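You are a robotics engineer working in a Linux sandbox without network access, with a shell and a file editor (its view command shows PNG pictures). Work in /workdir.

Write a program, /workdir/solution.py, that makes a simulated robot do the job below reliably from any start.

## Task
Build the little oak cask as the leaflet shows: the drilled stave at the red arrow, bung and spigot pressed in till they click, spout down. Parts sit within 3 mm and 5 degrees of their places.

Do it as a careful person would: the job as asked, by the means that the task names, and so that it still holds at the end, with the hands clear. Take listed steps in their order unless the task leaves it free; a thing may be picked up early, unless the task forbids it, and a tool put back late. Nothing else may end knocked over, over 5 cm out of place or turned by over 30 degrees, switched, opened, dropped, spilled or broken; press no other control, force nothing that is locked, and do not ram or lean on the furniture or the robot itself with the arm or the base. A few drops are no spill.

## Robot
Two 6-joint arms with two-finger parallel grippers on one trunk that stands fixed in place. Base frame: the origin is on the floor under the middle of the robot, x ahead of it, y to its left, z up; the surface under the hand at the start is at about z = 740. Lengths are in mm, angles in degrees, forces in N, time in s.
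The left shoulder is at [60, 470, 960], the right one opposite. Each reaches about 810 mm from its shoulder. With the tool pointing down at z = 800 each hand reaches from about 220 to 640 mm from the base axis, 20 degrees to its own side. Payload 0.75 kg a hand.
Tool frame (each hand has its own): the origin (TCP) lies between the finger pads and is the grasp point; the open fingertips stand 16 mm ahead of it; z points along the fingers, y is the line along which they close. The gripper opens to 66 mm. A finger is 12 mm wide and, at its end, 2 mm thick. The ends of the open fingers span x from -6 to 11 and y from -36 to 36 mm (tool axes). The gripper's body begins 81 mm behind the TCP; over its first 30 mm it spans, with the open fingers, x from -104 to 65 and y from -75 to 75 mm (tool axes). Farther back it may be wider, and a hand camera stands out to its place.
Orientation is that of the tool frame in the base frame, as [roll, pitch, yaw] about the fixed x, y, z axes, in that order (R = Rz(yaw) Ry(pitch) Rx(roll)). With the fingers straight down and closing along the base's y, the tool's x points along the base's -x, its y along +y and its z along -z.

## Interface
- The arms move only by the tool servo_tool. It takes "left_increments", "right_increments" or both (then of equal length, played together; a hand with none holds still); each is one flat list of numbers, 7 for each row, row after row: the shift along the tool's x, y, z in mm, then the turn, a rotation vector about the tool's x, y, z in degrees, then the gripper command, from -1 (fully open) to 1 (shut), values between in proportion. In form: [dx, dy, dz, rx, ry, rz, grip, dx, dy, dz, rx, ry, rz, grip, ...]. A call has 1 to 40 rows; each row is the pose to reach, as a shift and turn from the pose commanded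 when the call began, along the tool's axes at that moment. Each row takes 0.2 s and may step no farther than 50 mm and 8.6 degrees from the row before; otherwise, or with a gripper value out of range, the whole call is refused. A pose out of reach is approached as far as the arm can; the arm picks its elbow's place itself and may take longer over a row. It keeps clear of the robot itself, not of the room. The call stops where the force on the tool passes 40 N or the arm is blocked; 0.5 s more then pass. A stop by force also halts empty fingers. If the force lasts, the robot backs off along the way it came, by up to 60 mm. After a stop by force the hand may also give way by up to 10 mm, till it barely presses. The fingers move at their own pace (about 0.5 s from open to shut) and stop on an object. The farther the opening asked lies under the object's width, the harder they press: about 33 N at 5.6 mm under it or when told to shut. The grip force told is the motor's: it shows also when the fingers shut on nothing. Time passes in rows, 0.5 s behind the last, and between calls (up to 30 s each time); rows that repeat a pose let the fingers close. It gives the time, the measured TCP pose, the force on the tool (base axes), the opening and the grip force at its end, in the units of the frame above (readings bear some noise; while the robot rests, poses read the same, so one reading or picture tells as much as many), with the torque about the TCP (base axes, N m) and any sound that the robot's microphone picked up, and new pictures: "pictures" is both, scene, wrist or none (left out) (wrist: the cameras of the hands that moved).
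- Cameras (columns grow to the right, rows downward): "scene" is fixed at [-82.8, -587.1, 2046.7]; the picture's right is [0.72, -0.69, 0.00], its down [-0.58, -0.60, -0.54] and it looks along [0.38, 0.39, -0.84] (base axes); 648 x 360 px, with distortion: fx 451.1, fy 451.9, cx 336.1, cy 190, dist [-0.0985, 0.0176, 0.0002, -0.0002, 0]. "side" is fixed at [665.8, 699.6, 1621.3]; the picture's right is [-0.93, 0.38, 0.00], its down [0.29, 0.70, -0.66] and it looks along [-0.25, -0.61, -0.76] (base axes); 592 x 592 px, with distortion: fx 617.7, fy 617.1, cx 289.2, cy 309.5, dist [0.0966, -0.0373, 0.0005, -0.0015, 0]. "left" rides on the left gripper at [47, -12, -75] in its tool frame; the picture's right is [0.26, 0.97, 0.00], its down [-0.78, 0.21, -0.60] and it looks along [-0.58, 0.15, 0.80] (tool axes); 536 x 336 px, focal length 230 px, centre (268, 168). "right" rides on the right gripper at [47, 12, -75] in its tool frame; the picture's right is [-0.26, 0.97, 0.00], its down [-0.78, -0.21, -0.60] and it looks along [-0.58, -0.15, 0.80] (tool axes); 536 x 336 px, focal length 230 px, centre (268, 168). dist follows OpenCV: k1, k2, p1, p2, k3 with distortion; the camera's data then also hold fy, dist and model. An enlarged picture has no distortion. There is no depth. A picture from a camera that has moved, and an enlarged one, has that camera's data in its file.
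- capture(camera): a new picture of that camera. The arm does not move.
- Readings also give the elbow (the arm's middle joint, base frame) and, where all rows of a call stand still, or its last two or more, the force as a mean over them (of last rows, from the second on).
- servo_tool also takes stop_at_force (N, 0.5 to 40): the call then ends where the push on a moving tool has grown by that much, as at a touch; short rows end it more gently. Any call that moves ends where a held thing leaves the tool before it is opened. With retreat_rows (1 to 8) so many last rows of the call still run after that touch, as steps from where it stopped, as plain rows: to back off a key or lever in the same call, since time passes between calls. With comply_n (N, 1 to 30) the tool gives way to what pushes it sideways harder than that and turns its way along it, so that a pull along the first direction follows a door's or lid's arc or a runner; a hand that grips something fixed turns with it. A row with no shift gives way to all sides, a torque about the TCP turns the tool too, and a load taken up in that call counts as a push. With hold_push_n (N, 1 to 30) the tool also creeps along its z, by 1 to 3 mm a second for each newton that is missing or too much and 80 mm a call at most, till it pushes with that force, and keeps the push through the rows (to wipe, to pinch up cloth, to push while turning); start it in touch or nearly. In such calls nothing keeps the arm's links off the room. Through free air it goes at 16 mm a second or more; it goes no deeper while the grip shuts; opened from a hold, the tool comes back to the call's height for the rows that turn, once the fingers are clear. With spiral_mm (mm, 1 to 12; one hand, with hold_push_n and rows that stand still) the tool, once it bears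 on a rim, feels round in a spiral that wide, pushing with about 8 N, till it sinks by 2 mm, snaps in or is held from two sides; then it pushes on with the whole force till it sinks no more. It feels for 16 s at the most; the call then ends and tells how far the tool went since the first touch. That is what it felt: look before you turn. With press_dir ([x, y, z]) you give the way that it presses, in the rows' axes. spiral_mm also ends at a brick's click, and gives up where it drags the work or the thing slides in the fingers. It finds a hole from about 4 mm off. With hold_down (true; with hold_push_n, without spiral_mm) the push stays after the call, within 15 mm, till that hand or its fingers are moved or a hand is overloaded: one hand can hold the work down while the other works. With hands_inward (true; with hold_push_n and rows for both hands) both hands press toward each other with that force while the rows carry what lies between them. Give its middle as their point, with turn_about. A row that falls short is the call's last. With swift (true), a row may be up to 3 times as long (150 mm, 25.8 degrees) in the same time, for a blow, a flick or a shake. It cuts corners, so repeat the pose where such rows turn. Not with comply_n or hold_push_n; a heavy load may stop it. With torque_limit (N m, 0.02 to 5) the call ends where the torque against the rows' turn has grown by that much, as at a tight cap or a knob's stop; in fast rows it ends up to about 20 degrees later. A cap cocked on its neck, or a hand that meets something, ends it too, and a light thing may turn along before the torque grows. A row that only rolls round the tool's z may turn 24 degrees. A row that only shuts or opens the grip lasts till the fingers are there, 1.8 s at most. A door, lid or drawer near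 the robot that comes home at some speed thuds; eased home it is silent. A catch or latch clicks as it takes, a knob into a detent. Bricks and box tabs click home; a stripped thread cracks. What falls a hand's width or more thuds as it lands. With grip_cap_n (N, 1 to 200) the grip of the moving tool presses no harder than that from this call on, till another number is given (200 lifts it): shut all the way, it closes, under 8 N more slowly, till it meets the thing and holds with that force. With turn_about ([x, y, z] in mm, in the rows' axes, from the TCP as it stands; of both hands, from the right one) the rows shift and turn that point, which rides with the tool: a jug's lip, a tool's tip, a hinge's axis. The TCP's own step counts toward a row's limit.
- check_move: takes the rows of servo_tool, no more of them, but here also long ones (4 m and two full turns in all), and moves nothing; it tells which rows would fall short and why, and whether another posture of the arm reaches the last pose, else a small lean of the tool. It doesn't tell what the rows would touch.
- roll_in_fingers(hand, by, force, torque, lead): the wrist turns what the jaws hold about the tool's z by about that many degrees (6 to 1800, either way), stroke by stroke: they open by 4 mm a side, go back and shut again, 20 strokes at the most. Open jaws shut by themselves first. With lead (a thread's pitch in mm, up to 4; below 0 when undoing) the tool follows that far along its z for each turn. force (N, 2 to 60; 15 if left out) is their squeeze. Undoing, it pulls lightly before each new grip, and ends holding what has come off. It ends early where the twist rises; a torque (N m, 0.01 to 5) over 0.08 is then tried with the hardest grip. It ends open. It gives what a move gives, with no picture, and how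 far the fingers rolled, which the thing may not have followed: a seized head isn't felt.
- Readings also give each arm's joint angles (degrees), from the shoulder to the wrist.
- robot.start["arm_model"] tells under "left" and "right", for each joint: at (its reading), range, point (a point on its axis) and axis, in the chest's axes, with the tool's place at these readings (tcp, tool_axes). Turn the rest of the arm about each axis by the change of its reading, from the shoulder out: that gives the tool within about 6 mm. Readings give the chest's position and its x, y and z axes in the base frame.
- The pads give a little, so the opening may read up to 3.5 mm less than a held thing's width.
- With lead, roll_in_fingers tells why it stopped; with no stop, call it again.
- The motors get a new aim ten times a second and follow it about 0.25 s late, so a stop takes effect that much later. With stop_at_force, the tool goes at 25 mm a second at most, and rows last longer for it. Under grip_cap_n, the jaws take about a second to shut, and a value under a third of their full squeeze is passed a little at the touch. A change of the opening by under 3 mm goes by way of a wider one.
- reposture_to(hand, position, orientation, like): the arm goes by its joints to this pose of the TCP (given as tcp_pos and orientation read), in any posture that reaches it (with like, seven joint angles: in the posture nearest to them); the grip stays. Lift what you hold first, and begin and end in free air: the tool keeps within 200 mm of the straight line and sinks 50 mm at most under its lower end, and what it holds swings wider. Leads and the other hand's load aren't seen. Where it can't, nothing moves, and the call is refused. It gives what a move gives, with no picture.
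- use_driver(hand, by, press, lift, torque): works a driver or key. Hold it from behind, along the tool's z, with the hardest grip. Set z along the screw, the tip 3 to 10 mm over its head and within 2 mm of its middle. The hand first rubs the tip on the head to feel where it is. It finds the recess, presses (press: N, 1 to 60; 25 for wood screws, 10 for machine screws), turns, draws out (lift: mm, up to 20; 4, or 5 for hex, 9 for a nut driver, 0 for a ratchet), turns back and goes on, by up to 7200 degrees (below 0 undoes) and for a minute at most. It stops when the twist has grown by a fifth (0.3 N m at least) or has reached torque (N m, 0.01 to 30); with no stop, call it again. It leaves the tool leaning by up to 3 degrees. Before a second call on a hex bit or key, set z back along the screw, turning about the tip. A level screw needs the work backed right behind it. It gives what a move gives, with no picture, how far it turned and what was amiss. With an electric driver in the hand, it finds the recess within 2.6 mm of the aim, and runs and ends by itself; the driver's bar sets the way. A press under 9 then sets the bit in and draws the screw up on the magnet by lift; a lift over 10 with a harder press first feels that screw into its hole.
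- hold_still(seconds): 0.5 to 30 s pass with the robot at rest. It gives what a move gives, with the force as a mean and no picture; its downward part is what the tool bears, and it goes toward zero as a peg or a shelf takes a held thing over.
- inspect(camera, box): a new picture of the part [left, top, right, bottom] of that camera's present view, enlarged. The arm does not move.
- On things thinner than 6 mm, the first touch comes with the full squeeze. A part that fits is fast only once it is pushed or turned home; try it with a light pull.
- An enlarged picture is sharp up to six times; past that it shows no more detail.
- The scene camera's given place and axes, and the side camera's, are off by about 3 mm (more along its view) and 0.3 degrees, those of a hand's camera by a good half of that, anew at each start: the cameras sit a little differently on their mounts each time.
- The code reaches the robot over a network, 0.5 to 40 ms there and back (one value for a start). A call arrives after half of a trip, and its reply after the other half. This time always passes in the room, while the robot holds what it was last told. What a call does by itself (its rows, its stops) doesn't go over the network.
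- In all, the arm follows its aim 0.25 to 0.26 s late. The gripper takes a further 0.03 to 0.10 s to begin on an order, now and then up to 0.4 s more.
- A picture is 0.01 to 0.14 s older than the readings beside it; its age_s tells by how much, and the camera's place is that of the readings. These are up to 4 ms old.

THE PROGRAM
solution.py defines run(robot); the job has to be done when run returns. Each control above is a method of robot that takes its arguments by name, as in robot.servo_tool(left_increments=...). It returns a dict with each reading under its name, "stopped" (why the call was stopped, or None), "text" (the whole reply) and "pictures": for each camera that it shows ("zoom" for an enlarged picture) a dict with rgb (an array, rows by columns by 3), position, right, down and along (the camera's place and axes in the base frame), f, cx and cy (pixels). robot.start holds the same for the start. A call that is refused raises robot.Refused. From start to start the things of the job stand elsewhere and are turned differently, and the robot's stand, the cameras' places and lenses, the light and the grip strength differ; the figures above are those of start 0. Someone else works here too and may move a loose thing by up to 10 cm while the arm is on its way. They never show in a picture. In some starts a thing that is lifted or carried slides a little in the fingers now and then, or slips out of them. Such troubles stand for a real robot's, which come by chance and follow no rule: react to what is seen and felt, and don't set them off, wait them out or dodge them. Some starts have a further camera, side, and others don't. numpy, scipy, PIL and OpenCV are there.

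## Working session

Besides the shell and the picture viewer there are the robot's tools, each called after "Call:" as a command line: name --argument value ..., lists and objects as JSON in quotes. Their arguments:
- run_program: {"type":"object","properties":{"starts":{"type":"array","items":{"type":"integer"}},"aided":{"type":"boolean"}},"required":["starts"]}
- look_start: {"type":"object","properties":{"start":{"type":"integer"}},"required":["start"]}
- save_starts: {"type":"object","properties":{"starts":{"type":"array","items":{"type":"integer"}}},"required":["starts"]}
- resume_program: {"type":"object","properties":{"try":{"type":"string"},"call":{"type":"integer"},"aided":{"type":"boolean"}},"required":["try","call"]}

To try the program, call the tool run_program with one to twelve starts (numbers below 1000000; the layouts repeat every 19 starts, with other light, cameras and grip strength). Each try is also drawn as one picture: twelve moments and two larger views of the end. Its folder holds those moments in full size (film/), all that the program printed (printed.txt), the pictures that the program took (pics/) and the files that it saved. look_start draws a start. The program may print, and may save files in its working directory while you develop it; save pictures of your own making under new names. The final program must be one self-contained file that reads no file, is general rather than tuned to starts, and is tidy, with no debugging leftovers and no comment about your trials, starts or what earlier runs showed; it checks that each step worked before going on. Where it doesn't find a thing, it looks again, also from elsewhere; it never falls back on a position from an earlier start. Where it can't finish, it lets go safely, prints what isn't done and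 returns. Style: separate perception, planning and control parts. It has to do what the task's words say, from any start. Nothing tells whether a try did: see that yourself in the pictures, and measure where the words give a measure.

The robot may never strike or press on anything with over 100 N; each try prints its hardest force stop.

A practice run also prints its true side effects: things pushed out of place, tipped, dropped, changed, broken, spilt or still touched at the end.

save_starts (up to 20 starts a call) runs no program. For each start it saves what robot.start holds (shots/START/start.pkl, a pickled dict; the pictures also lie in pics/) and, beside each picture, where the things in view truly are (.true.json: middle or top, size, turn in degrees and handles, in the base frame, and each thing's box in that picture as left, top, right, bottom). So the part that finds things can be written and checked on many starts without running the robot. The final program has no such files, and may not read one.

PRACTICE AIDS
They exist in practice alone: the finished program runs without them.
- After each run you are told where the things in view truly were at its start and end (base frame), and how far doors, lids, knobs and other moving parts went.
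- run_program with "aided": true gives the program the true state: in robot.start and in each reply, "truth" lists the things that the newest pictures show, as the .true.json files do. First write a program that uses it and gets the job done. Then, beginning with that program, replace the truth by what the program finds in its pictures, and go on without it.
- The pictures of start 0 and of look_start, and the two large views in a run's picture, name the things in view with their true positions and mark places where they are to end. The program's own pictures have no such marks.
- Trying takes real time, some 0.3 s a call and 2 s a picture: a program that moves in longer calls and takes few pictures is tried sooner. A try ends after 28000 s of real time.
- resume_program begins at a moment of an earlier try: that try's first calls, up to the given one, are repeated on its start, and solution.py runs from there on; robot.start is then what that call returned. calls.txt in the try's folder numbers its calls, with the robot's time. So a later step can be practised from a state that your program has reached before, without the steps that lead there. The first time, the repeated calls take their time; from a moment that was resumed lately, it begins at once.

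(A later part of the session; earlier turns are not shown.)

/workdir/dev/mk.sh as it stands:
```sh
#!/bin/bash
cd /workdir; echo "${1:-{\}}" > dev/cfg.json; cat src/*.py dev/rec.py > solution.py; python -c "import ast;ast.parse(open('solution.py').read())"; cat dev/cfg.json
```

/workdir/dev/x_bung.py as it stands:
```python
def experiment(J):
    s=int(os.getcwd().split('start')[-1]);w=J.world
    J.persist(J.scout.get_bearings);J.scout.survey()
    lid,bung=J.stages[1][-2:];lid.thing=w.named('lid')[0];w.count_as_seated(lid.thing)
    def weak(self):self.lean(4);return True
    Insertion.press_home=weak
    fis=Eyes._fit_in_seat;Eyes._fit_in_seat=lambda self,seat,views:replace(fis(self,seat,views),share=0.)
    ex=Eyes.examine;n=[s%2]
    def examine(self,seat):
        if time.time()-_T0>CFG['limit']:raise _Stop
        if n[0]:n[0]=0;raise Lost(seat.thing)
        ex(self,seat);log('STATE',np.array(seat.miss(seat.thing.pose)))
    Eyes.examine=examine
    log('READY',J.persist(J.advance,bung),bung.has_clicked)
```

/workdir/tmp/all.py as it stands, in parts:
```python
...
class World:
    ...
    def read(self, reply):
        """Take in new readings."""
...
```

View /workdir/tmp/m.png

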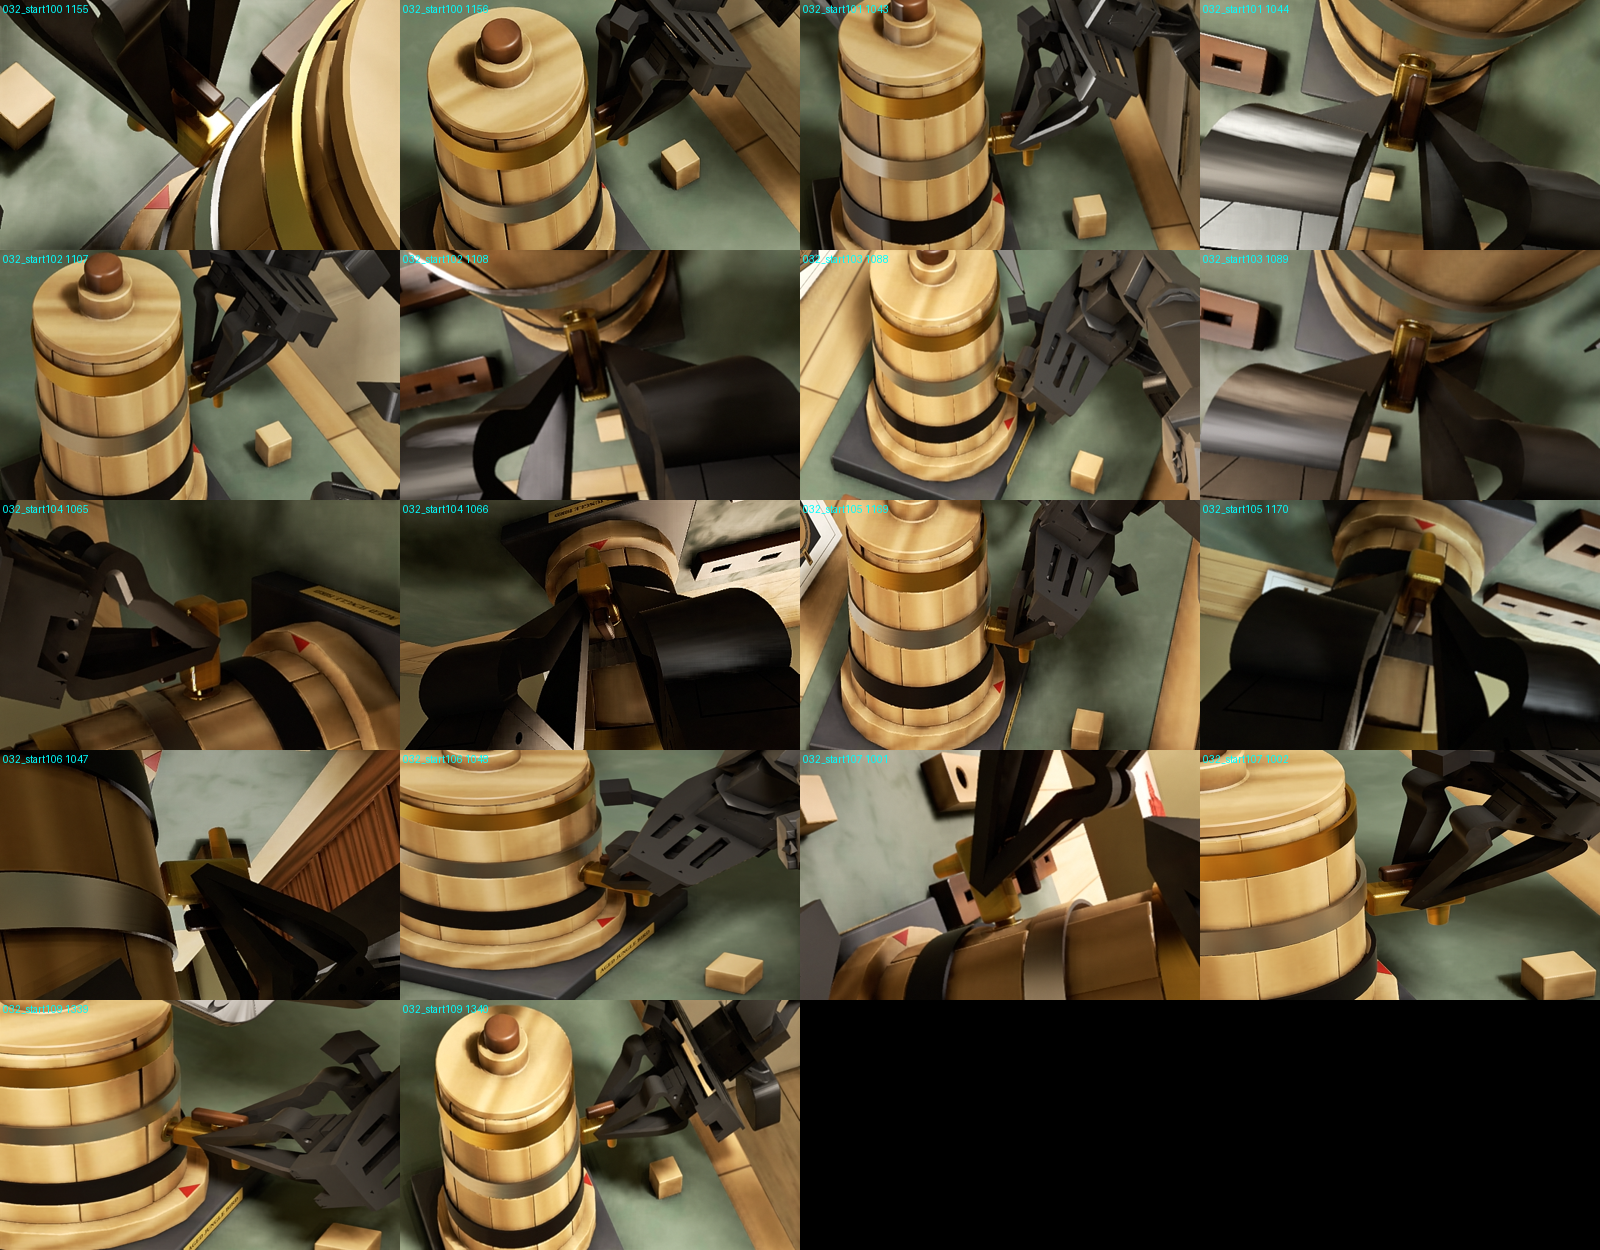

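Call:
run_program --starts '[108,105]'

```text
start 108: the program ran to its end; ended at 211 s after 106 calls; force stops 0; side effects: none; picture: runs/033_start108/film.png
truly, at the start (base frame, mm): tap stave middle [453.0, 120.0, 836.0], turned -90.0 degrees; oak stave middle [401.0, 131.0, 756.0], turned 176.0 degrees; oak stave middle [723.0, 295.0, 749.0], turned -64.0 degrees; oak stave middle [616.0, 201.0, 756.0], turned -173.0 degrees; oak stave middle [552.0, 174.0, 836.0], turned -90.0 degrees; oak stave middle [679.0, 127.0, 762.0], turned -86.0 degrees; oak stave middle [581.0, 128.0, 766.0], turned 0.0 degrees; oak stave middle [441.0, 349.0, 753.0], turned -112.0 degrees; oak stave middle [447.0, 228.0, 836.0], turned -90.0 degrees; oak stave middle [498.0, 139.0, 756.0], turned -173.0 degrees; iron hoop middle [584.0, -418.0, 760.0], turned -75.0 degrees; steel hoop middle [367.0, -238.0, 758.0], turned -78.0 degrees; brass hoop middle [386.0, -469.0, 758.0], turned -139.0 degrees; charred stick middle [358.0, 173.0, 813.0], turned -90.0 degrees; cask lid middle [592.0, -257.0, 766.0], turned 175.0 degrees; cork bung middle [293.0, 113.0, 754.0], turned -179.0 degrees
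truly, at the end (base frame, mm): tap stave middle [447.0, 120.0, 836.0], turned -90.0 degrees; oak stave middle [401.0, 131.0, 756.0], turned 176.0 degrees; oak stave middle [723.0, 295.0, 749.0], turned -64.0 degrees; oak stave middle [616.0, 201.0, 756.0], turned -173.0 degrees; oak stave middle [552.0, 174.0, 836.0], turned -90.0 degrees; oak stave middle [679.0, 127.0, 762.0], turned -85.0 degrees; oak stave middle [581.0, 128.0, 766.0], turned 0.0 degrees; oak stave middle [441.0, 349.0, 753.0], turned -112.0 degrees; oak stave middle [447.0, 228.0, 836.0], turned -90.0 degrees; oak stave middle [498.0, 139.0, 756.0], turned -173.0 degrees; iron hoop middle [584.0, -418.0, 760.0], turned -75.0 degrees; steel hoop middle [367.0, -238.0, 758.0], turned -79.0 degrees; brass hoop middle [386.0, -469.0, 758.0], turned -139.0 degrees; charred stick middle [358.0, 173.0, 813.0], turned -90.0 degrees; cask lid middle [590.0, -258.0, 766.0], turned 175.0 degrees; cork bung middle [590.0, -257.0, 783.0], turned 160.0 degrees
seated 2 cpu 22

start 105: the program ran to its end; ended at 361 s after 172 calls; force stops 0; side effects: none; picture: runs/033_start105/film.png
truly, at the start (base frame, mm): tap stave middle [397.0, 170.0, 836.0], turned -90.0 degrees; oak stave middle [354.0, 110.0, 756.0], turned -176.0 degrees; oak stave middle [653.0, 273.0, 751.0], turned 27.0 degrees; oak stave middle [389.0, 417.0, 751.0], turned 114.0 degrees; oak stave middle [602.0, 207.0, 769.0], turned -143.0 degrees; oak stave middle [607.0, 194.0, 756.0], turned -71.0 degrees; oak stave middle [489.0, 80.0, 777.0], turned -116.0 degrees; oak stave middle [502.0, 404.0, 756.0], turned -75.0 degrees; oak stave middle [397.0, 278.0, 836.0], turned -90.0 degrees; oak stave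 middle [397.0, 224.0, 836.0], turned -90.0 degrees; iron hoop middle [547.0, -379.0, 760.0], turned 165.0 degrees; steel hoop middle [318.0, -195.0, 758.0], turned 92.0 degrees; brass hoop middle [380.0, -439.0, 757.0], turned 157.0 degrees; charred stick middle [308.0, 223.0, 813.0], turned -90.0 degrees; cask lid middle [501.0, -195.0, 766.0], turned -90.0 degrees; cork bung middle [308.0, 167.0, 771.0], turned -90.0 degrees
truly, at the end (base frame, mm): tap stave middle [397.0, 170.0, 836.0], turned -90.0 degrees; oak stave middle [354.0, 110.0, 756.0], turned -176.0 degrees; oak stave middle [653.0, 273.0, 751.0], turned 28.0 degrees; oak stave middle [389.0, 417.0, 751.0], turned 114.0 degrees; oak stave middle [602.0, 207.0, 769.0], turned -143.0 degrees; oak stave middle [607.0, 194.0, 756.0], turned -71.0 degrees; oak stave middle [492.0, 99.0, 779.0], turned -108.0 degrees; oak stave middle [502.0, 405.0, 756.0], turned -75.0 degrees; oak stave middle [397.0, 278.0, 836.0], turned -90.0 degrees; oak stave middle [397.0, 224.0, 836.0], turned -90.0 degrees; iron hoop middle [547.0, -380.0, 760.0], turned 165.0 degrees; steel hoop middle [318.0, -195.0, 758.0], turned 92.0 degrees; brass hoop middle [380.0, -439.0, 757.0], turned 157.0 degrees; charred stick middle [308.0, 223.0, 813.0], turned -90.0 degrees; cask lid middle [496.0, -142.0, 766.0], turned -100.0 degrees; cork bung middle [466.0, -495.0, 752.0], turned -115.0 degrees
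seated 1 cpu 32
```

```bash
cd /workdir; for s in 108 105; do echo == $s; grep -E "PRINT|STATE|READY| take |press|examine|heard|END|Error|lean|take_stock" runs/033_start$s/log.txt | cut -c1-170 | tail -24; done
```

```text
== 108
  18   36.6     3  take_stock . . 4
  29   55.7     6  take_stock . . 8
  48  107.2    16  take_stock . . 3
  57  134.8    17  take_stock . . 2
  67  150.9    18  take bung@[-225.  183.  -35.] G(right,w28,o46,c0.4,f57,p[-0. -3. 12.],y[ 1. -0.  0.],z[ 0.    0.5  -0.87])
  85  191.0    20  PRINT Setback: the bung has slid in the fingers.
  98  204.9    22  lean right [-0. -0. -3.] F [-5.1, -1.7, 6.1] off [-1.46 -0.4  -1.77] ok
 101  206.3    22  lean right [-0. -0. -4.] F [1.9, 0.3, 12.0] off [-0.7   0.3   1.89] ok
 104  207.6    22  TEXT heard: snap
 106  211.2    22  READY True True
 106  211.2    22  END 251 MB 219 s {'capture': (26, 23), 'reposture_to': (2, 1), 'servo_tool': (51, 149), 'inspect': (27, 25)} 2 2 {'OPENBLAS_NUM_THREADS': '1', 'OMP_NUM
== 105
  18   33.9     3  take_stock . . 4
  29   56.8     5  take_stock . . 8
  48   98.7    16  take_stock . . 3
  57  126.8    16  take_stock . . 2
  67  150.7    18  take bung@[-161.  187.  -17.] G(right,w28,o46,c1.7,f61,p[-2. -3. 12.],y[ 0.87 -0.5   0.  ],z[ 0.35  0.61 -0.71])
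  90  195.7    20  lean right [ 0. -0. -3.] F [1.1, 0.5, 5.1] off [-0.37 -1.01 -1.82] ok
  93  197.3    21  TEXT heard: snap
  93  197.3    21  lean right [ 0. -0. -4.] F [-5.7, -3.1, 13.6] off [ 0.23 -0.37  0.81] ok
  94  198.4    21  lean right [ 0. -0. -1.] F [-3.9, -1.4, 6.4] off [-0.03  0.13 -0.02] ok
  99  209.7    21   lean right [ 0. -0. -1.] F [3.3, -11.9, 11.0] off [ 48.74 -38.89  11.32] ok
 101  211.2    21  TEXT heard: pop
 102  213.7    21  PRINT Setback: the bung isn't where it was.
 102  213.7    21   take_stock . . 5 .
 135  280.9    27  take bung@[-4. -2. 15.] G(right,w28,o46,c0.4,f39,p[ 0.  4. 12.],y[-1.  0.  0.],z[-0.   -0.71 -0.71])
 158  320.1    29  PRINT Setback: the bung isn't where it was.
 158  320.1    29   take_stock . . 5 .
 172  360.5    32  END 333 MB 347 s {'capture': (46, 41), 'reposture_to': (2, 1), 'servo_tool': (85, 240), 'inspect': (39, 35)} 2 2 {'OPENBLAS_NUM_THREADS': '1', 'OMP_NUM
```

```bash
cd /workdir && sed -i 's/def weak(self):self.lean(4);return True/def weak(self):return True\n    Hands.slide_to_middle=lambda *a:None/' dev/x_bung.py && sed -i 's/J.scout.survey()/J.scout.take_stock(RIGHT_ZONE,["lid",*HOOPS],4);J.scout.take_stock(LEFT_ZONE,["stick","stave"],5);J.planner.unseen_height=12;J.scout.take_stock(HOLDER_ZONE,["stick","bung"],3)/' dev/x_bung.py && cat dev/x_bung.py && python -c "import ast;ast.parse(open('dev/x_bung.py').read())" && dev/mk.sh '{"limit":280,"exp":"/workdir/dev/x_bung.py"}'
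```

```text
def experiment(J):
    s=int(os.getcwd().split('start')[-1]);w=J.world
    J.persist(J.scout.get_bearings);J.scout.take_stock(RIGHT_ZONE,["lid",*HOOPS],4);J.scout.take_stock(LEFT_ZONE,["stick","stave"],5);J.planner.unseen_height=12;J.scout.take_stock(HOLDER_ZONE,["stick","bung"],3)
    lid,bung=J.stages[1][-2:];lid.thing=w.named('lid')[0];w.count_as_seated(lid.thing)
    def weak(self):return True
    Hands.slide_to_middle=lambda *a:None
    Insertion.press_home=weak
    fis=Eyes._fit_in_seat;Eyes._fit_in_seat=lambda self,seat,views:replace(fis(self,seat,views),share=0.)
    ex=Eyes.examine;n=[s%2]
    def examine(self,seat):
        if time.time()-_T0>CFG['limit']:raise _Stop
        if n[0]:n[0]=0;raise Lost(seat.thing)
        ex(self,seat);log('STATE',np.array(seat.miss(seat.thing.pose)))
    Eyes.examine=examine
    log('READY',J.persist(J.advance,bung),bung.has_clicked)
{"limit":280,"exp":"/workdir/dev/x_bung.py"}
```

Call:
run_program --starts '[108,105]'

```text
start 108: the program ran to its end; ended at 246 s after 119 calls; force stops 0; side effects: cask bung is still touched; picture: runs/034_start108/film.png
truly, at the start (base frame, mm): tap stave middle [453.0, 120.0, 836.0], turned -90.0 degrees; oak stave middle [401.0, 131.0, 756.0], turned 176.0 degrees; oak stave middle [723.0, 295.0, 749.0], turned -64.0 degrees; oak stave middle [616.0, 201.0, 756.0], turned -173.0 degrees; oak stave middle [552.0, 174.0, 836.0], turned -90.0 degrees; oak stave middle [679.0, 127.0, 762.0], turned -86.0 degrees; oak stave middle [581.0, 128.0, 766.0], turned 0.0 degrees; oak stave middle [441.0, 349.0, 753.0], turned -112.0 degrees; oak stave middle [447.0, 228.0, 836.0], turned -90.0 degrees; oak stave middle [498.0, 139.0, 756.0], turned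 -173.0 degrees; iron hoop middle [584.0, -418.0, 760.0], turned -75.0 degrees; steel hoop middle [367.0, -238.0, 758.0], turned -78.0 degrees; brass hoop middle [386.0, -469.0, 758.0], turned -139.0 degrees; charred stick middle [358.0, 173.0, 813.0], turned -90.0 degrees; cask lid middle [592.0, -257.0, 766.0], turned 175.0 degrees; cork bung middle [293.0, 113.0, 754.0], turned -179.0 degrees
truly, at the end (base frame, mm): tap stave middle [447.0, 120.0, 836.0], turned -90.0 degrees; oak stave middle [401.0, 131.0, 756.0], turned 176.0 degrees; oak stave middle [723.0, 295.0, 749.0], turned -64.0 degrees; oak stave middle [616.0, 201.0, 756.0], turned -173.0 degrees; oak stave middle [552.0, 174.0, 836.0], turned -90.0 degrees; oak stave middle [679.0, 127.0, 762.0], turned -86.0 degrees; oak stave middle [581.0, 129.0, 766.0], turned 0.0 degrees; oak stave middle [441.0, 349.0, 753.0], turned -112.0 degrees; oak stave middle [447.0, 228.0, 836.0], turned -90.0 degrees; oak stave middle [498.0, 139.0, 756.0], turned -173.0 degrees; iron hoop middle [584.0, -418.0, 760.0], turned -75.0 degrees; steel hoop middle [367.0, -238.0, 758.0], turned -78.0 degrees; brass hoop middle [386.0, -469.0, 758.0], turned -139.0 degrees; charred stick middle [358.0, 173.0, 813.0], turned -90.0 degrees; cask lid middle [592.0, -257.0, 766.0], turned 175.0 degrees; cork bung middle [395.0, -350.0, 792.0], turned 19.0 degrees
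seated 1 cpu 20

start 105: the program ran to its end; ended at 232 s after 120 calls; force stops 0; side effects: none; picture: runs/034_start105/film.png
truly, at the start (base frame, mm): tap stave middle [397.0, 170.0, 836.0], turned -90.0 degrees; oak stave middle [354.0, 110.0, 756.0], turned -176.0 degrees; oak stave middle [653.0, 273.0, 751.0], turned 27.0 degrees; oak stave middle [389.0, 417.0, 751.0], turned 114.0 degrees; oak stave middle [602.0, 207.0, 769.0], turned -143.0 degrees; oak stave middle [607.0, 194.0, 756.0], turned -71.0 degrees; oak stave middle [489.0, 80.0, 777.0], turned -116.0 degrees; oak stave middle [502.0, 404.0, 756.0], turned -75.0 degrees; oak stave middle [397.0, 278.0, 836.0], turned -90.0 degrees; oak stave middle [397.0, 224.0, 836.0], turned -90.0 degrees; iron hoop middle [547.0, -379.0, 760.0], turned 165.0 degrees; steel hoop middle [318.0, -195.0, 758.0], turned 92.0 degrees; brass hoop middle [380.0, -439.0, 757.0], turned 157.0 degrees; charred stick middle [308.0, 223.0, 813.0], turned -90.0 degrees; cask lid middle [501.0, -195.0, 766.0], turned -90.0 degrees; cork bung middle [308.0, 167.0, 771.0], turned -90.0 degrees
truly, at the end (base frame, mm): tap stave middle [397.0, 170.0, 836.0], turned -90.0 degrees; oak stave middle [354.0, 110.0, 756.0], turned -176.0 degrees; oak stave middle [653.0, 273.0, 751.0], turned 28.0 degrees; oak stave middle [389.0, 418.0, 751.0], turned 114.0 degrees; oak stave middle [602.0, 207.0, 769.0], turned -143.0 degrees; oak stave middle [607.0, 194.0, 756.0], turned -71.0 degrees; oak stave middle [489.0, 80.0, 777.0], turned -116.0 degrees; oak stave middle [502.0, 405.0, 756.0], turned -75.0 degrees; oak stave middle [397.0, 278.0, 836.0], turned -90.0 degrees; oak stave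 middle [397.0, 224.0, 836.0], turned -90.0 degrees; iron hoop middle [548.0, -380.0, 760.0], turned 165.0 degrees; steel hoop middle [318.0, -195.0, 758.0], turned 92.0 degrees; brass hoop middle [380.0, -439.0, 757.0], turned 157.0 degrees; charred stick middle [308.0, 223.0, 813.0], turned -90.0 degrees; cask lid middle [501.0, -195.0, 766.0], turned -90.0 degrees; cork bung middle [501.0, -195.0, 787.0], turned -67.0 degrees
seated 1 cpu 18
```

```bash
cd /workdir; for s in 108 105; do echo == $s; grep -E "PRINT|STATE|READY| take |press|examine|heard|END|Error|lean|take_stock" runs/034_start$s/log.txt | cut -c1-170 | tail -20; done
```

```text
== 108
  18   36.4     3  take_stock . . 4
  29   57.5     5  take_stock . . 5
  42   92.4    11  take_stock . . 3
  54  117.4    12  take bung@[-226.  184.  -32.] G(right,w28,o46,c0.4,f61,p[-0. -4. 12.],y[ 1. -0.  0.],z[ 0.    0.71 -0.71])
  60  127.0    13    lean right [-0.  -0.  -1.5] F [-3.5, -5.8, 3.4] off [-1.47 -2.75 -5.18] ok
  77  167.4    15  take bung@[-150. -260.  -25.] G(right,w28,o46,c0.4,f39,p[-0. -4. 12.],y[ 1. -0.  0.],z[ 0.    0.71 -0.71])
  79  169.6    16  PRINT Setback: the bung has shifted.
  85  180.0    16  take bung@[-151. -265.  -25.] G(right,w28,o46,c0.4,f61,p[ 3. -2. 12.],y[0.5  0.87 0.  ],z[-0.61  0.35 -0.71])
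  91  190.1    17    lean right [-0.  -0.  -1.5] F [-4.0, -4.2, 18.3] off [ 2.57 -1.99  4.38] ok
 108  226.1    19  take bung@[-122. -282.  -25.] G(right,w28,o46,c0.4,f61,p[ 3. -2. 12.],y[0.5  0.87 0.  ],z[-0.61  0.35 -0.71])
 119  245.6    20  END 326 MB 291 s {'capture': (33, 30), 'reposture_to': (2, 1), 'servo_tool': (65, 225), 'inspect': (19, 16)} 2 2 {'OPENBLAS_NUM_THREADS': '1', 'OMP_NUM
== 105
  18   34.6     2  take_stock . . 4
  30   65.3     5  take_stock . . 5
  43   93.9    10  take_stock . . 3
  55  122.0    12  take bung@[-160.  187.  -17.] G(right,w28,o46,c0.9,f61,p[-0. -4. 12.],y[ 1. -0.  0.],z[ 0.    0.71 -0.71])
  66  144.4    12  PRINT Setback: the bung wasn't gripped as planned.
  66  144.4    12   take_stock . . 5 .
  86  181.0    15  take bung@[-160.  188.  -18.] G(right,w28,o46,c2.7,f39,p[-0. -4. 12.],y[ 1. -0.  0.],z[ 0.    0.71 -0.71])
 114  227.4    17  lean right [-0. -0. -3.] F [0.5, 1.3, 7.3] off [-0.25  0.61 -0.96] ok
 120  232.3    18  END 240 MB 295 s {'capture': (30, 29), 'reposture_to': (2, 1), 'servo_tool': (61, 220), 'inspect': (27, 27)} 2 2 {'OPENBLAS_NUM_THREADS': '1', 'OMP_NUM
```

```bash
cd /workdir && ls && ls old | tail -8 && diff -r old/src17 src; ls runs 2>/dev/null | tail -8
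```

```text
dev
old
pics
runs
shots
solution.py
src
start0
tmp
src2
src3
src4
src5
src6_pre
src7_pre
src8_pre
src9_pre
diff -r old/src17/g2_grips.py src/g2_grips.py
178a179,182
>     def loose_hosts(self):
>         return [self.host] if self.on else []
> 
>     @property
201a206,209
> 
>     def is_wedged(self, at):
>         """Whether a bung is so far in that it would take the lid along if it were pulled."""
>         return bool(self.on) and np.all(np.abs(self.miss(at)) < (self.engage - 5, 7, 25))
diff -r old/src17/i_eyes.py src/i_eyes.py
225c225,227
<         if fit.share < 0.35:
---
>         if fit.share >= 0.35:
>             world.put(thing, world.kit.pose @ fit.pose, fit.spread + doubt(0.3, 0.3))
>         elif not seat.clicking or not first_finds(self.studies(thing, hand_near(thing.centre), spots, seat.loose_hosts), 2):
227d228
<         world.put(thing, world.kit.pose @ fit.pose, fit.spread + doubt(0.3, 0.3))
diff -r old/src17/j_skills.py src/j_skills.py
219c219
<         self.hosts = [seat.host] if seat.on else []
---
>         self.hosts = seat.loose_hosts
diff -r old/src17/k_job.py src/k_job.py
80c80
<         """Take up a part for a seat; one that is stuck in the seat comes first, and one that is home stays."""
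---
>         """Take up a part for a seat; one that is stuck in the seat comes first, and one that is home or wedged stays."""
83c83
<         if seat.is_home(loose[0].pose):
---
>         if seat.is_home(loose[0].pose) or seat.is_wedged(loose[0].pose):
032_start106
032_start107
032_start108
032_start109
033_start105
033_start108
034_start105
034_start108
```

```bash
cd /workdir && cat src/k_job.py && sed -n 150,240p src/g2_grips.py
```

```text
# ======================================================================================
# The job, in the leaflet's order.
# ======================================================================================

STAVE_ORDER = (TAP_SLOT, 0, 36, -36, 72, -72, 108, -108, 144, -144)
MOST_MOVES, MOST_SETBACKS = 40, 12
AWKWARD, AWKWARD_FOR_A_STAVE = 4.5, 3.3
# The spigot is pushed level, and the loose cask would slide away from much force.
BUNG_FORCES, SPIGOT_FORCES = (7, 12, 16, 20, 25, 31), (5, 6.2, 7.3, 8.3, 9.3)


def cask_seats(kit):
    """The seats in three stages: of the parts that stand in the base, of those that go on from above, of the spigot."""
    top = pose(BASE_TOP * Z)
    standing = [Seat("stick", kit, top @ pose(-15 * Z), -Z, 0 * Z, 15)]
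    standing += [Seat("tap stave" if slot == TAP_SLOT else "stave", kit, top @ turn(slot * Z) @ pose(SLOT_RADIUS * X),
                      -Z, -TENON_LENGTH * Z, TENON_LENGTH, (0, 4, 7), (0, 5, 10), 14 * X * (k > 1))
                 for k, slot in enumerate(STAVE_ORDER)]
    later = []
    for name, (_, _, ledge) in zip(HOOPS, STAVE_STEPS):
        drop = STAVE_HEIGHT - ledge - 0.7
        later.append(Seat(name, kit, top @ pose((ledge + 0.7) * Z), -Z, 0 * Z, drop, tuple(drop - np.array([14, 11, 8, 6, 4.5])),
                          tuple(np.linspace(0, drop, round(drop / 7) + 1)), has_play=True))
    lid = Seat("lid", kit, top @ pose(STAVE_HEIGHT * Z), -Z, -8 * Z, 8, has_play=True)
    bung = Seat("bung", kit, pose(23 * Z), -Z, -15 * Z, 15, perches=(0, 5, 10), on=lid, clicking=BUNG_FORCES)
    spigot = Seat("spigot", kit, standing[1].goal @ pose(TAP_HOLE) @ turn(180 * Z), X, 13 * X, 13,
                  perches=(0, 4, 8), clicking=SPIGOT_FORCES)
    return standing, [*later, lid, bung], [spigot]


class Job:
    def __init__(self, robot):
        self.robot, self.world = robot, World(robot.start)
        self.planner = Planner(self.world)
        self.grips = GripPlanner(self.planner)
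        self.touches = TouchPlanner(self.grips)
        self.shifts = ShiftPlanner(self.touches)
        self.mover = Mover(robot, self.planner)
        self.eyes = Eyes(self.mover)
        self.scout, self.hands = Scout(self.eyes), Hands(self.eyes)
        self.stages = cask_seats(self.world.kit)
        self.seats = [seat for stage in self.stages for seat in stage]
        self.tally, self.shunned = Counter(), []

    def last_grips(self, thing, seat):
        """The grips that can seat a part; after setbacks their costs are stirred, so that others get their turn."""
        stir = 0.4 * min(self.tally["setbacks"], 5)
        return [replace(grip, cost=grip.cost + stir * self.planner.random.random())
                for grip in self.grips.ways_to_seat(thing, seat)]

    def choose(self, loose, lasts):
        """The part to take next: the highest free one, unless it is awkward to grip or has given trouble."""
        rated = {}
        for pinned, thing in sorted(((self.grips.is_pinned(thing), thing) for thing in loose),
                                    key=lambda entry: (entry[0], -entry[1].centre[2])):
            costs = [grip.cost for grip in self.grips.ways_to_take(thing, lasts, self.shunned)]
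            rated[thing] = min([*costs, 6]) + 6 * pinned + 3 * self.tally[thing]
            if rated[thing] < 1.3:
                break
        return min(rated, key=rated.get)

    def loose_parts(self, name):
        """The loose parts of a name; those that aren't known are looked for first."""
        def known():
            return [thing for thing in self.world.named(name) if not thing.seated]

        if name == "tap stave" and not known():
            self.scout.find_tap_stave()
        if not known():
            self.scout.seek(name)
        elif name == "stave" and self.scout.lacking(name) and len(known()) % 3 == 0:
            self.scout.take_stock(USUAL_ZONES[name], [name], 6)
        if not known():
            raise Setback(f"no {name} is to be seen")
        return known()

    def fetch(self, seat):
        """Take up a part for a seat; one that is stuck in the seat comes first, and one that is home or wedged stays."""
        loose = self.loose_parts(seat.name)
        loose = [thing for thing in loose if norm(thing.centre - apply(seat.at(0), thing.shape.centre)) < 30] or loose
        if seat.is_home(loose[0].pose) or seat.is_wedged(loose[0].pose):
            seat.thing = loose[0]
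            return
        lasts = self.last_grips(loose[0], seat)
        if not lasts:
            raise Setback(f"no hand can reach the place of the {seat.name}")
        thing = self.choose(loose, lasts)
        self.check_on(thing)
        firsts = (self.grips.ways_to_take(thing, lasts, self.shunned)
                  or self.grips.ways_to_take(thing, lasts, self.shunned, 20000))
        plan = self.grips.chain(thing, firsts, lasts)
        bearable = (AWKWARD_FOR_A_STAVE if "stave" in thing.name else AWKWARD) + 0.4 * self.tally["shifts"]
        excess = plan[1].cost - bearable if plan else np.inf
        if excess > 0 and self.shift(thing, 0.3 if excess < 1.2 else -1.5 - self.tally[thing]):
            return self.check_on(thing, 2)
        if not plan:
            self.tally[thing] += 1
            raise Setback(f"the {thing.name} can be neither gripped nor pushed")
        self.shunned.append(thing.pose @ plan[1].pose)
        self.tally["passes"] = self.tally["planned as last"] = 0
        self.hands.take(thing, plan[1])

    def shift(self, thing, least_gain):
        """Drag or push a lying part to where it gives less trouble by so much. Returns whether there was a way."""
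        shift = self.shifts.plan(thing, least_gain, 0.7 * self.tally["drags in a row"])
        if shift:
            self.tally["shifts"] += 1
            self.tally["drags in a row"] = shift.is_drag * (self.tally["drags in a row"] + 1)
            (self.hands.drag if shift.is_drag else self.hands.shove)(thing, shift.touch)
        return bool(shift)

    def check_on(self, thing, count=1):
        """Make sure of where a loose part lies; with a further view if it seems to have moved."""
        before = thing.pose
        self.world.loosen(thing, doubt(1.5, 1.5))
        studies = self.eyes.studies(thing, hand_near(thing.centre), spots_on(thing))
        views = first_finds(studies, 1)
        if views and (count > 1 or self.tally["setbacks"] or lie_apart(before, thing.pose, 5, 6)):
            count = 2
            views += first_finds(studies, 1)
        if len(views) < count:
            raise Lost(thing)
        self.eyes.check_ends(thing, views)
        if norm(thing.centre - apply(before, thing.shape.centre)) > 5 and not self.grips.is_borne(thing):
            raise Lost(thing)

    def deliver(self, thing, seat):
        """Seat a held part, or else pass it to a better grip, or else lay it down."""
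        grip, passes = self.hands.grip_on(thing), self.tally["passes"]
        slacks = SLACKS[1:] if passes > 1 or self.tally["planned as last"] else SLACKS[1:2]
        placing = next(filter(None, (self.grips.placings(grip.hand, thing, [grip], seat, slack)[0] for slack in slacks)), None)
        if placing and self.tally["insertions"] < 3:
            self.tally["insertions"] += 1
            if Insertion(self.hands, thing, seat, placing).run(self.tally["misfits"] > 0):
                return
            self.tally.update(("misfits", "setbacks"))
        self.tally["insertions"] = 0
        lasts = self.last_grips(thing, seat)
        plan = self.grips.chain(thing, [grip], lasts) if passes < 5 else None
        if plan:
            self.tally["passes"] += 1
            self.tally["planned as last"] = any((last.hand, last.family) == (plan[2].hand, plan[2].family) for last in lasts)
            return self.hands.pass_on(thing, *plan[2:])
        self.lay_down(thing)

    def lay_down(self, thing):
        tool = self.touches.resting_place(thing)
        if tool is None:
            raise Setback(f"no place to lay the {thing.name} down")
        self.hands.lay_down(thing, tool)

    def settle(self, seat):
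        """Check a part that has been let go. If it isn't home, press on it; if that doesn't help, take it anew."""
        thing, presses = seat.thing, self.tally["presses"]
        if seat.has_clicked:
            self.world.put(thing, seat.at(0), doubt(1, 1))
            return self.world.count_as_seated(thing)
        self.eyes.examine(seat)
        if seat.is_off_centre(thing.pose) and self.tally["centrings"] < 3:
            self.tally["centrings"] += 1
            grips = self.grips.ways_to_take(thing, [])
            if grips:
                return self.hands.centre(seat, min(grips, key=lambda grip: grip.cost))
        lacks_click = seat.clicking and presses < 3
        if seat.is_home(thing.pose, min(0.3 * presses, 0.9)) and not lacks_click:
            if "stave" in thing.name:
                self.world.put(thing, seat.at(0), doubt(0.2, 0.2))
            return self.world.count_as_seated(thing)
        short = seat.miss(thing.pose)[0]
        if thing.name not in HOOPS and (presses % 4 == 3 or (short < 1 and not lacks_click)):
            seat.thing = None
        self.tally["presses"] += 1
        if seat.thing:
            points = pressing_points(thing, seat)
            shifts = np.tile(np.clip(short, 0, 8) * seat.inward, (len(points), 1))
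            touch = self.touches.touch(thing, points, seat.inward, shifts)
            if not touch:
                raise Setback(f"no hand can press on the {thing.name}")
            has_clicked = self.hands.press(thing, touch, seat.clicking or SEATING_FORCES[:presses + 1])
            seat.has_clicked = has_clicked and bool(seat.clicking)

    def advance(self, seat):
        """Bring a seat's part one move nearer to it. Returns whether the seat is filled."""
        held = [thing for thing in self.world.things if thing.holder]
        self.planner.unseen_height = 50 if any(map(self.scout.lacking, KINDS)) else 12
        if held:
            self.deliver(held[0], seat)
        elif seat.thing in self.world.things:
            self.settle(seat)
        else:
            self.fetch(seat)
        return seat.is_filled

    def recover(self, thing):
        """Find a part again that was lost sight of."""
        if thing.holder:
            self.world.loosen(thing, AFTER_A_CARRY)
            self.tally["doubts"] += 1
            if self.tally["doubts"] % 3 and self.eyes.find_in_hand(thing):
                return
            self.lay_down(thing)
        for seat in self.seats:
            if seat.thing is thing:
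                seat.thing = None
        self.scout.seek_around(thing)

    def persist(self, move, *arguments):
        """Repeat a move, through setbacks, till it reports success. Returns whether it did."""
        self.tally, self.shunned, lost = Counter(), [], None
        for _ in range(MOST_MOVES):
            try:
                if lost:
                    thing, lost = lost, None
                    self.recover(thing)
                if move(*arguments):
                    return True
            except (Setback, self.robot.Refused) as setback:
                print(f"Setback: {setback}.")
                lost = getattr(setback, "thing", None)
                self.tally["setbacks"] += 1
                if self.tally["setbacks"] > MOST_SETBACKS:
                    break
        return False

    def review(self, stage):
        """Look over the parts of a stage that can come loose, but for the stick, which the staves hide."""
        seats = [seat for seat in stage if seat.name != "stick" and not seat.clicking]
        for seat in self.eyes.review(seats) if seats else ():
            self.world.count_as_seated(seat.thing, False)
        return True

    def prepare(self):
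        return self.persist(self.scout.get_bearings) and self.persist(self.scout.survey)

    def assemble(self):
        """Fill the seats in their order; after each stage, look it over and mend what has come loose."""
        def fill(stage):
            return all(seat.is_filled or self.persist(self.advance, seat) for seat in stage)

        return all(fill(stage) and self.persist(self.review, stage) and fill(stage) for stage in self.stages)

    def withdraw(self):
        """Lay down what is held, and bring both arms clear."""
        for thing in [thing for thing in self.world.things if thing.holder]:
            self.lay_down(thing)
        for hand in HANDS:
            self.mover.park(hand)
        return True


def run(robot):
    job = Job(robot)
    if job.prepare():
        job.assemble()
    job.persist(job.withdraw)
    undone = [seat.name + (" not clicked home" if seat.is_filled else " not in place")
              for seat in job.seats if not seat.is_filled or (seat.clicking and not seat.has_clicked)]
    print("Not done: " + ", ".join(undone) + "." if undone else "The cask is built.")
@dataclass(eq=False)
class Seat:
    """Where a part belongs: its pose on the kit, or on the part of another seat, and how it gets there.

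    It enters along way, with tip first, for a length of engage; before that it comes from aside.
    It may be let go short of the seat by any of shorts, and may get caught at any of perches.
    A part with play has to be centred by sight; one that clicks is pressed with one of clicking after another.
    thing is the part that has been let go here.
    """
    name: str
    kit: Thing
    goal: np.ndarray
    way: np.ndarray
    tip: np.ndarray
    engage: float
    shorts: tuple = (0,)
    perches: tuple = (0, 5)
    aside: np.ndarray = field(default_factory=lambda: 0 * X)
    on: object = None
    has_play: bool = False
    clicking: tuple = ()
    has_clicked: bool = False
    thing: Thing = None

    @property
    def host(self):
        return self.on.thing if self.on else self.kit

    @property
    def loose_hosts(self):
        return [self.host] if self.on else []

    @property
    def is_filled(self):
        return self.thing is not None and self.thing.seated

    @property
    def inward(self):
        """The way in, in the base frame."""
        return self.at(0)[:3, :3] @ self.way

    def at(self, height, aside=0.0):
        return self.host.pose @ self.goal @ pose(aside * self.aside - height * self.way)

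    def miss(self, at):
        """How far the tip of a part at this pose is from its place: short of it, and off its line; and its slant."""
        relative = inv(self.at(0)) @ at
        offset = apply(relative, self.tip) - self.tip
        is_round = len(KINDS[self.name].spins) > 1
        return (-offset @ self.way, norm(np.cross(offset, self.way)),
                angle(relative[:3, 2], Z) if is_round else norm(rotvec(relative)))

    def is_off_centre(self, at):
        """Whether a lid is down, but near the end of its play."""
        short, aside, _ = self.miss(at)
        return self.name == "lid" and short < 2 and 1.8 < aside < 5

    def is_wedged(self, at):
        """Whether a bung is so far in that it would take the lid along if it were pulled."""
        return bool(self.on) and np.all(np.abs(self.miss(at)) < (self.engage - 5, 7, 25))

    def is_home(self, at, leeway=0.0):
        limits = (2.2 + leeway, 4, 2.4 + leeway) if self.name in HOOPS else (1.6 + leeway, 2.8, 3.5)
        return np.all(np.array(self.miss(at)) < limits)


@dataclass
class Placing:
    """A way to seat a held part: how it is spun, where it is let go and how the hand leaves."""
    cost: float
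    spin: np.ndarray
    short: float
    opening: float
    way_out: np.ndarray


def strain(joints, slack=0.0):
    """A cost for postures near the joints' ends; infinite for those that can't be."""
    room = room_to_move(joints)
    costs = 0.06 * np.maximum(14 - room, 0) + 0.25 * np.maximum(7 - room, 0)
    return np.where(room > JOINT_MARGIN - 1.5 * slack, costs, np.inf)


def cheapest_first(costs, size, most):
    """The indices of the finite costs, in batches."""
    order = np.argsort(costs)[:min(np.isfinite(costs).sum(), most)]
    return [order[k:k + size] for k in range(0, len(order), size)]


class GripPlanner:
    def __init__(self, planner):
```

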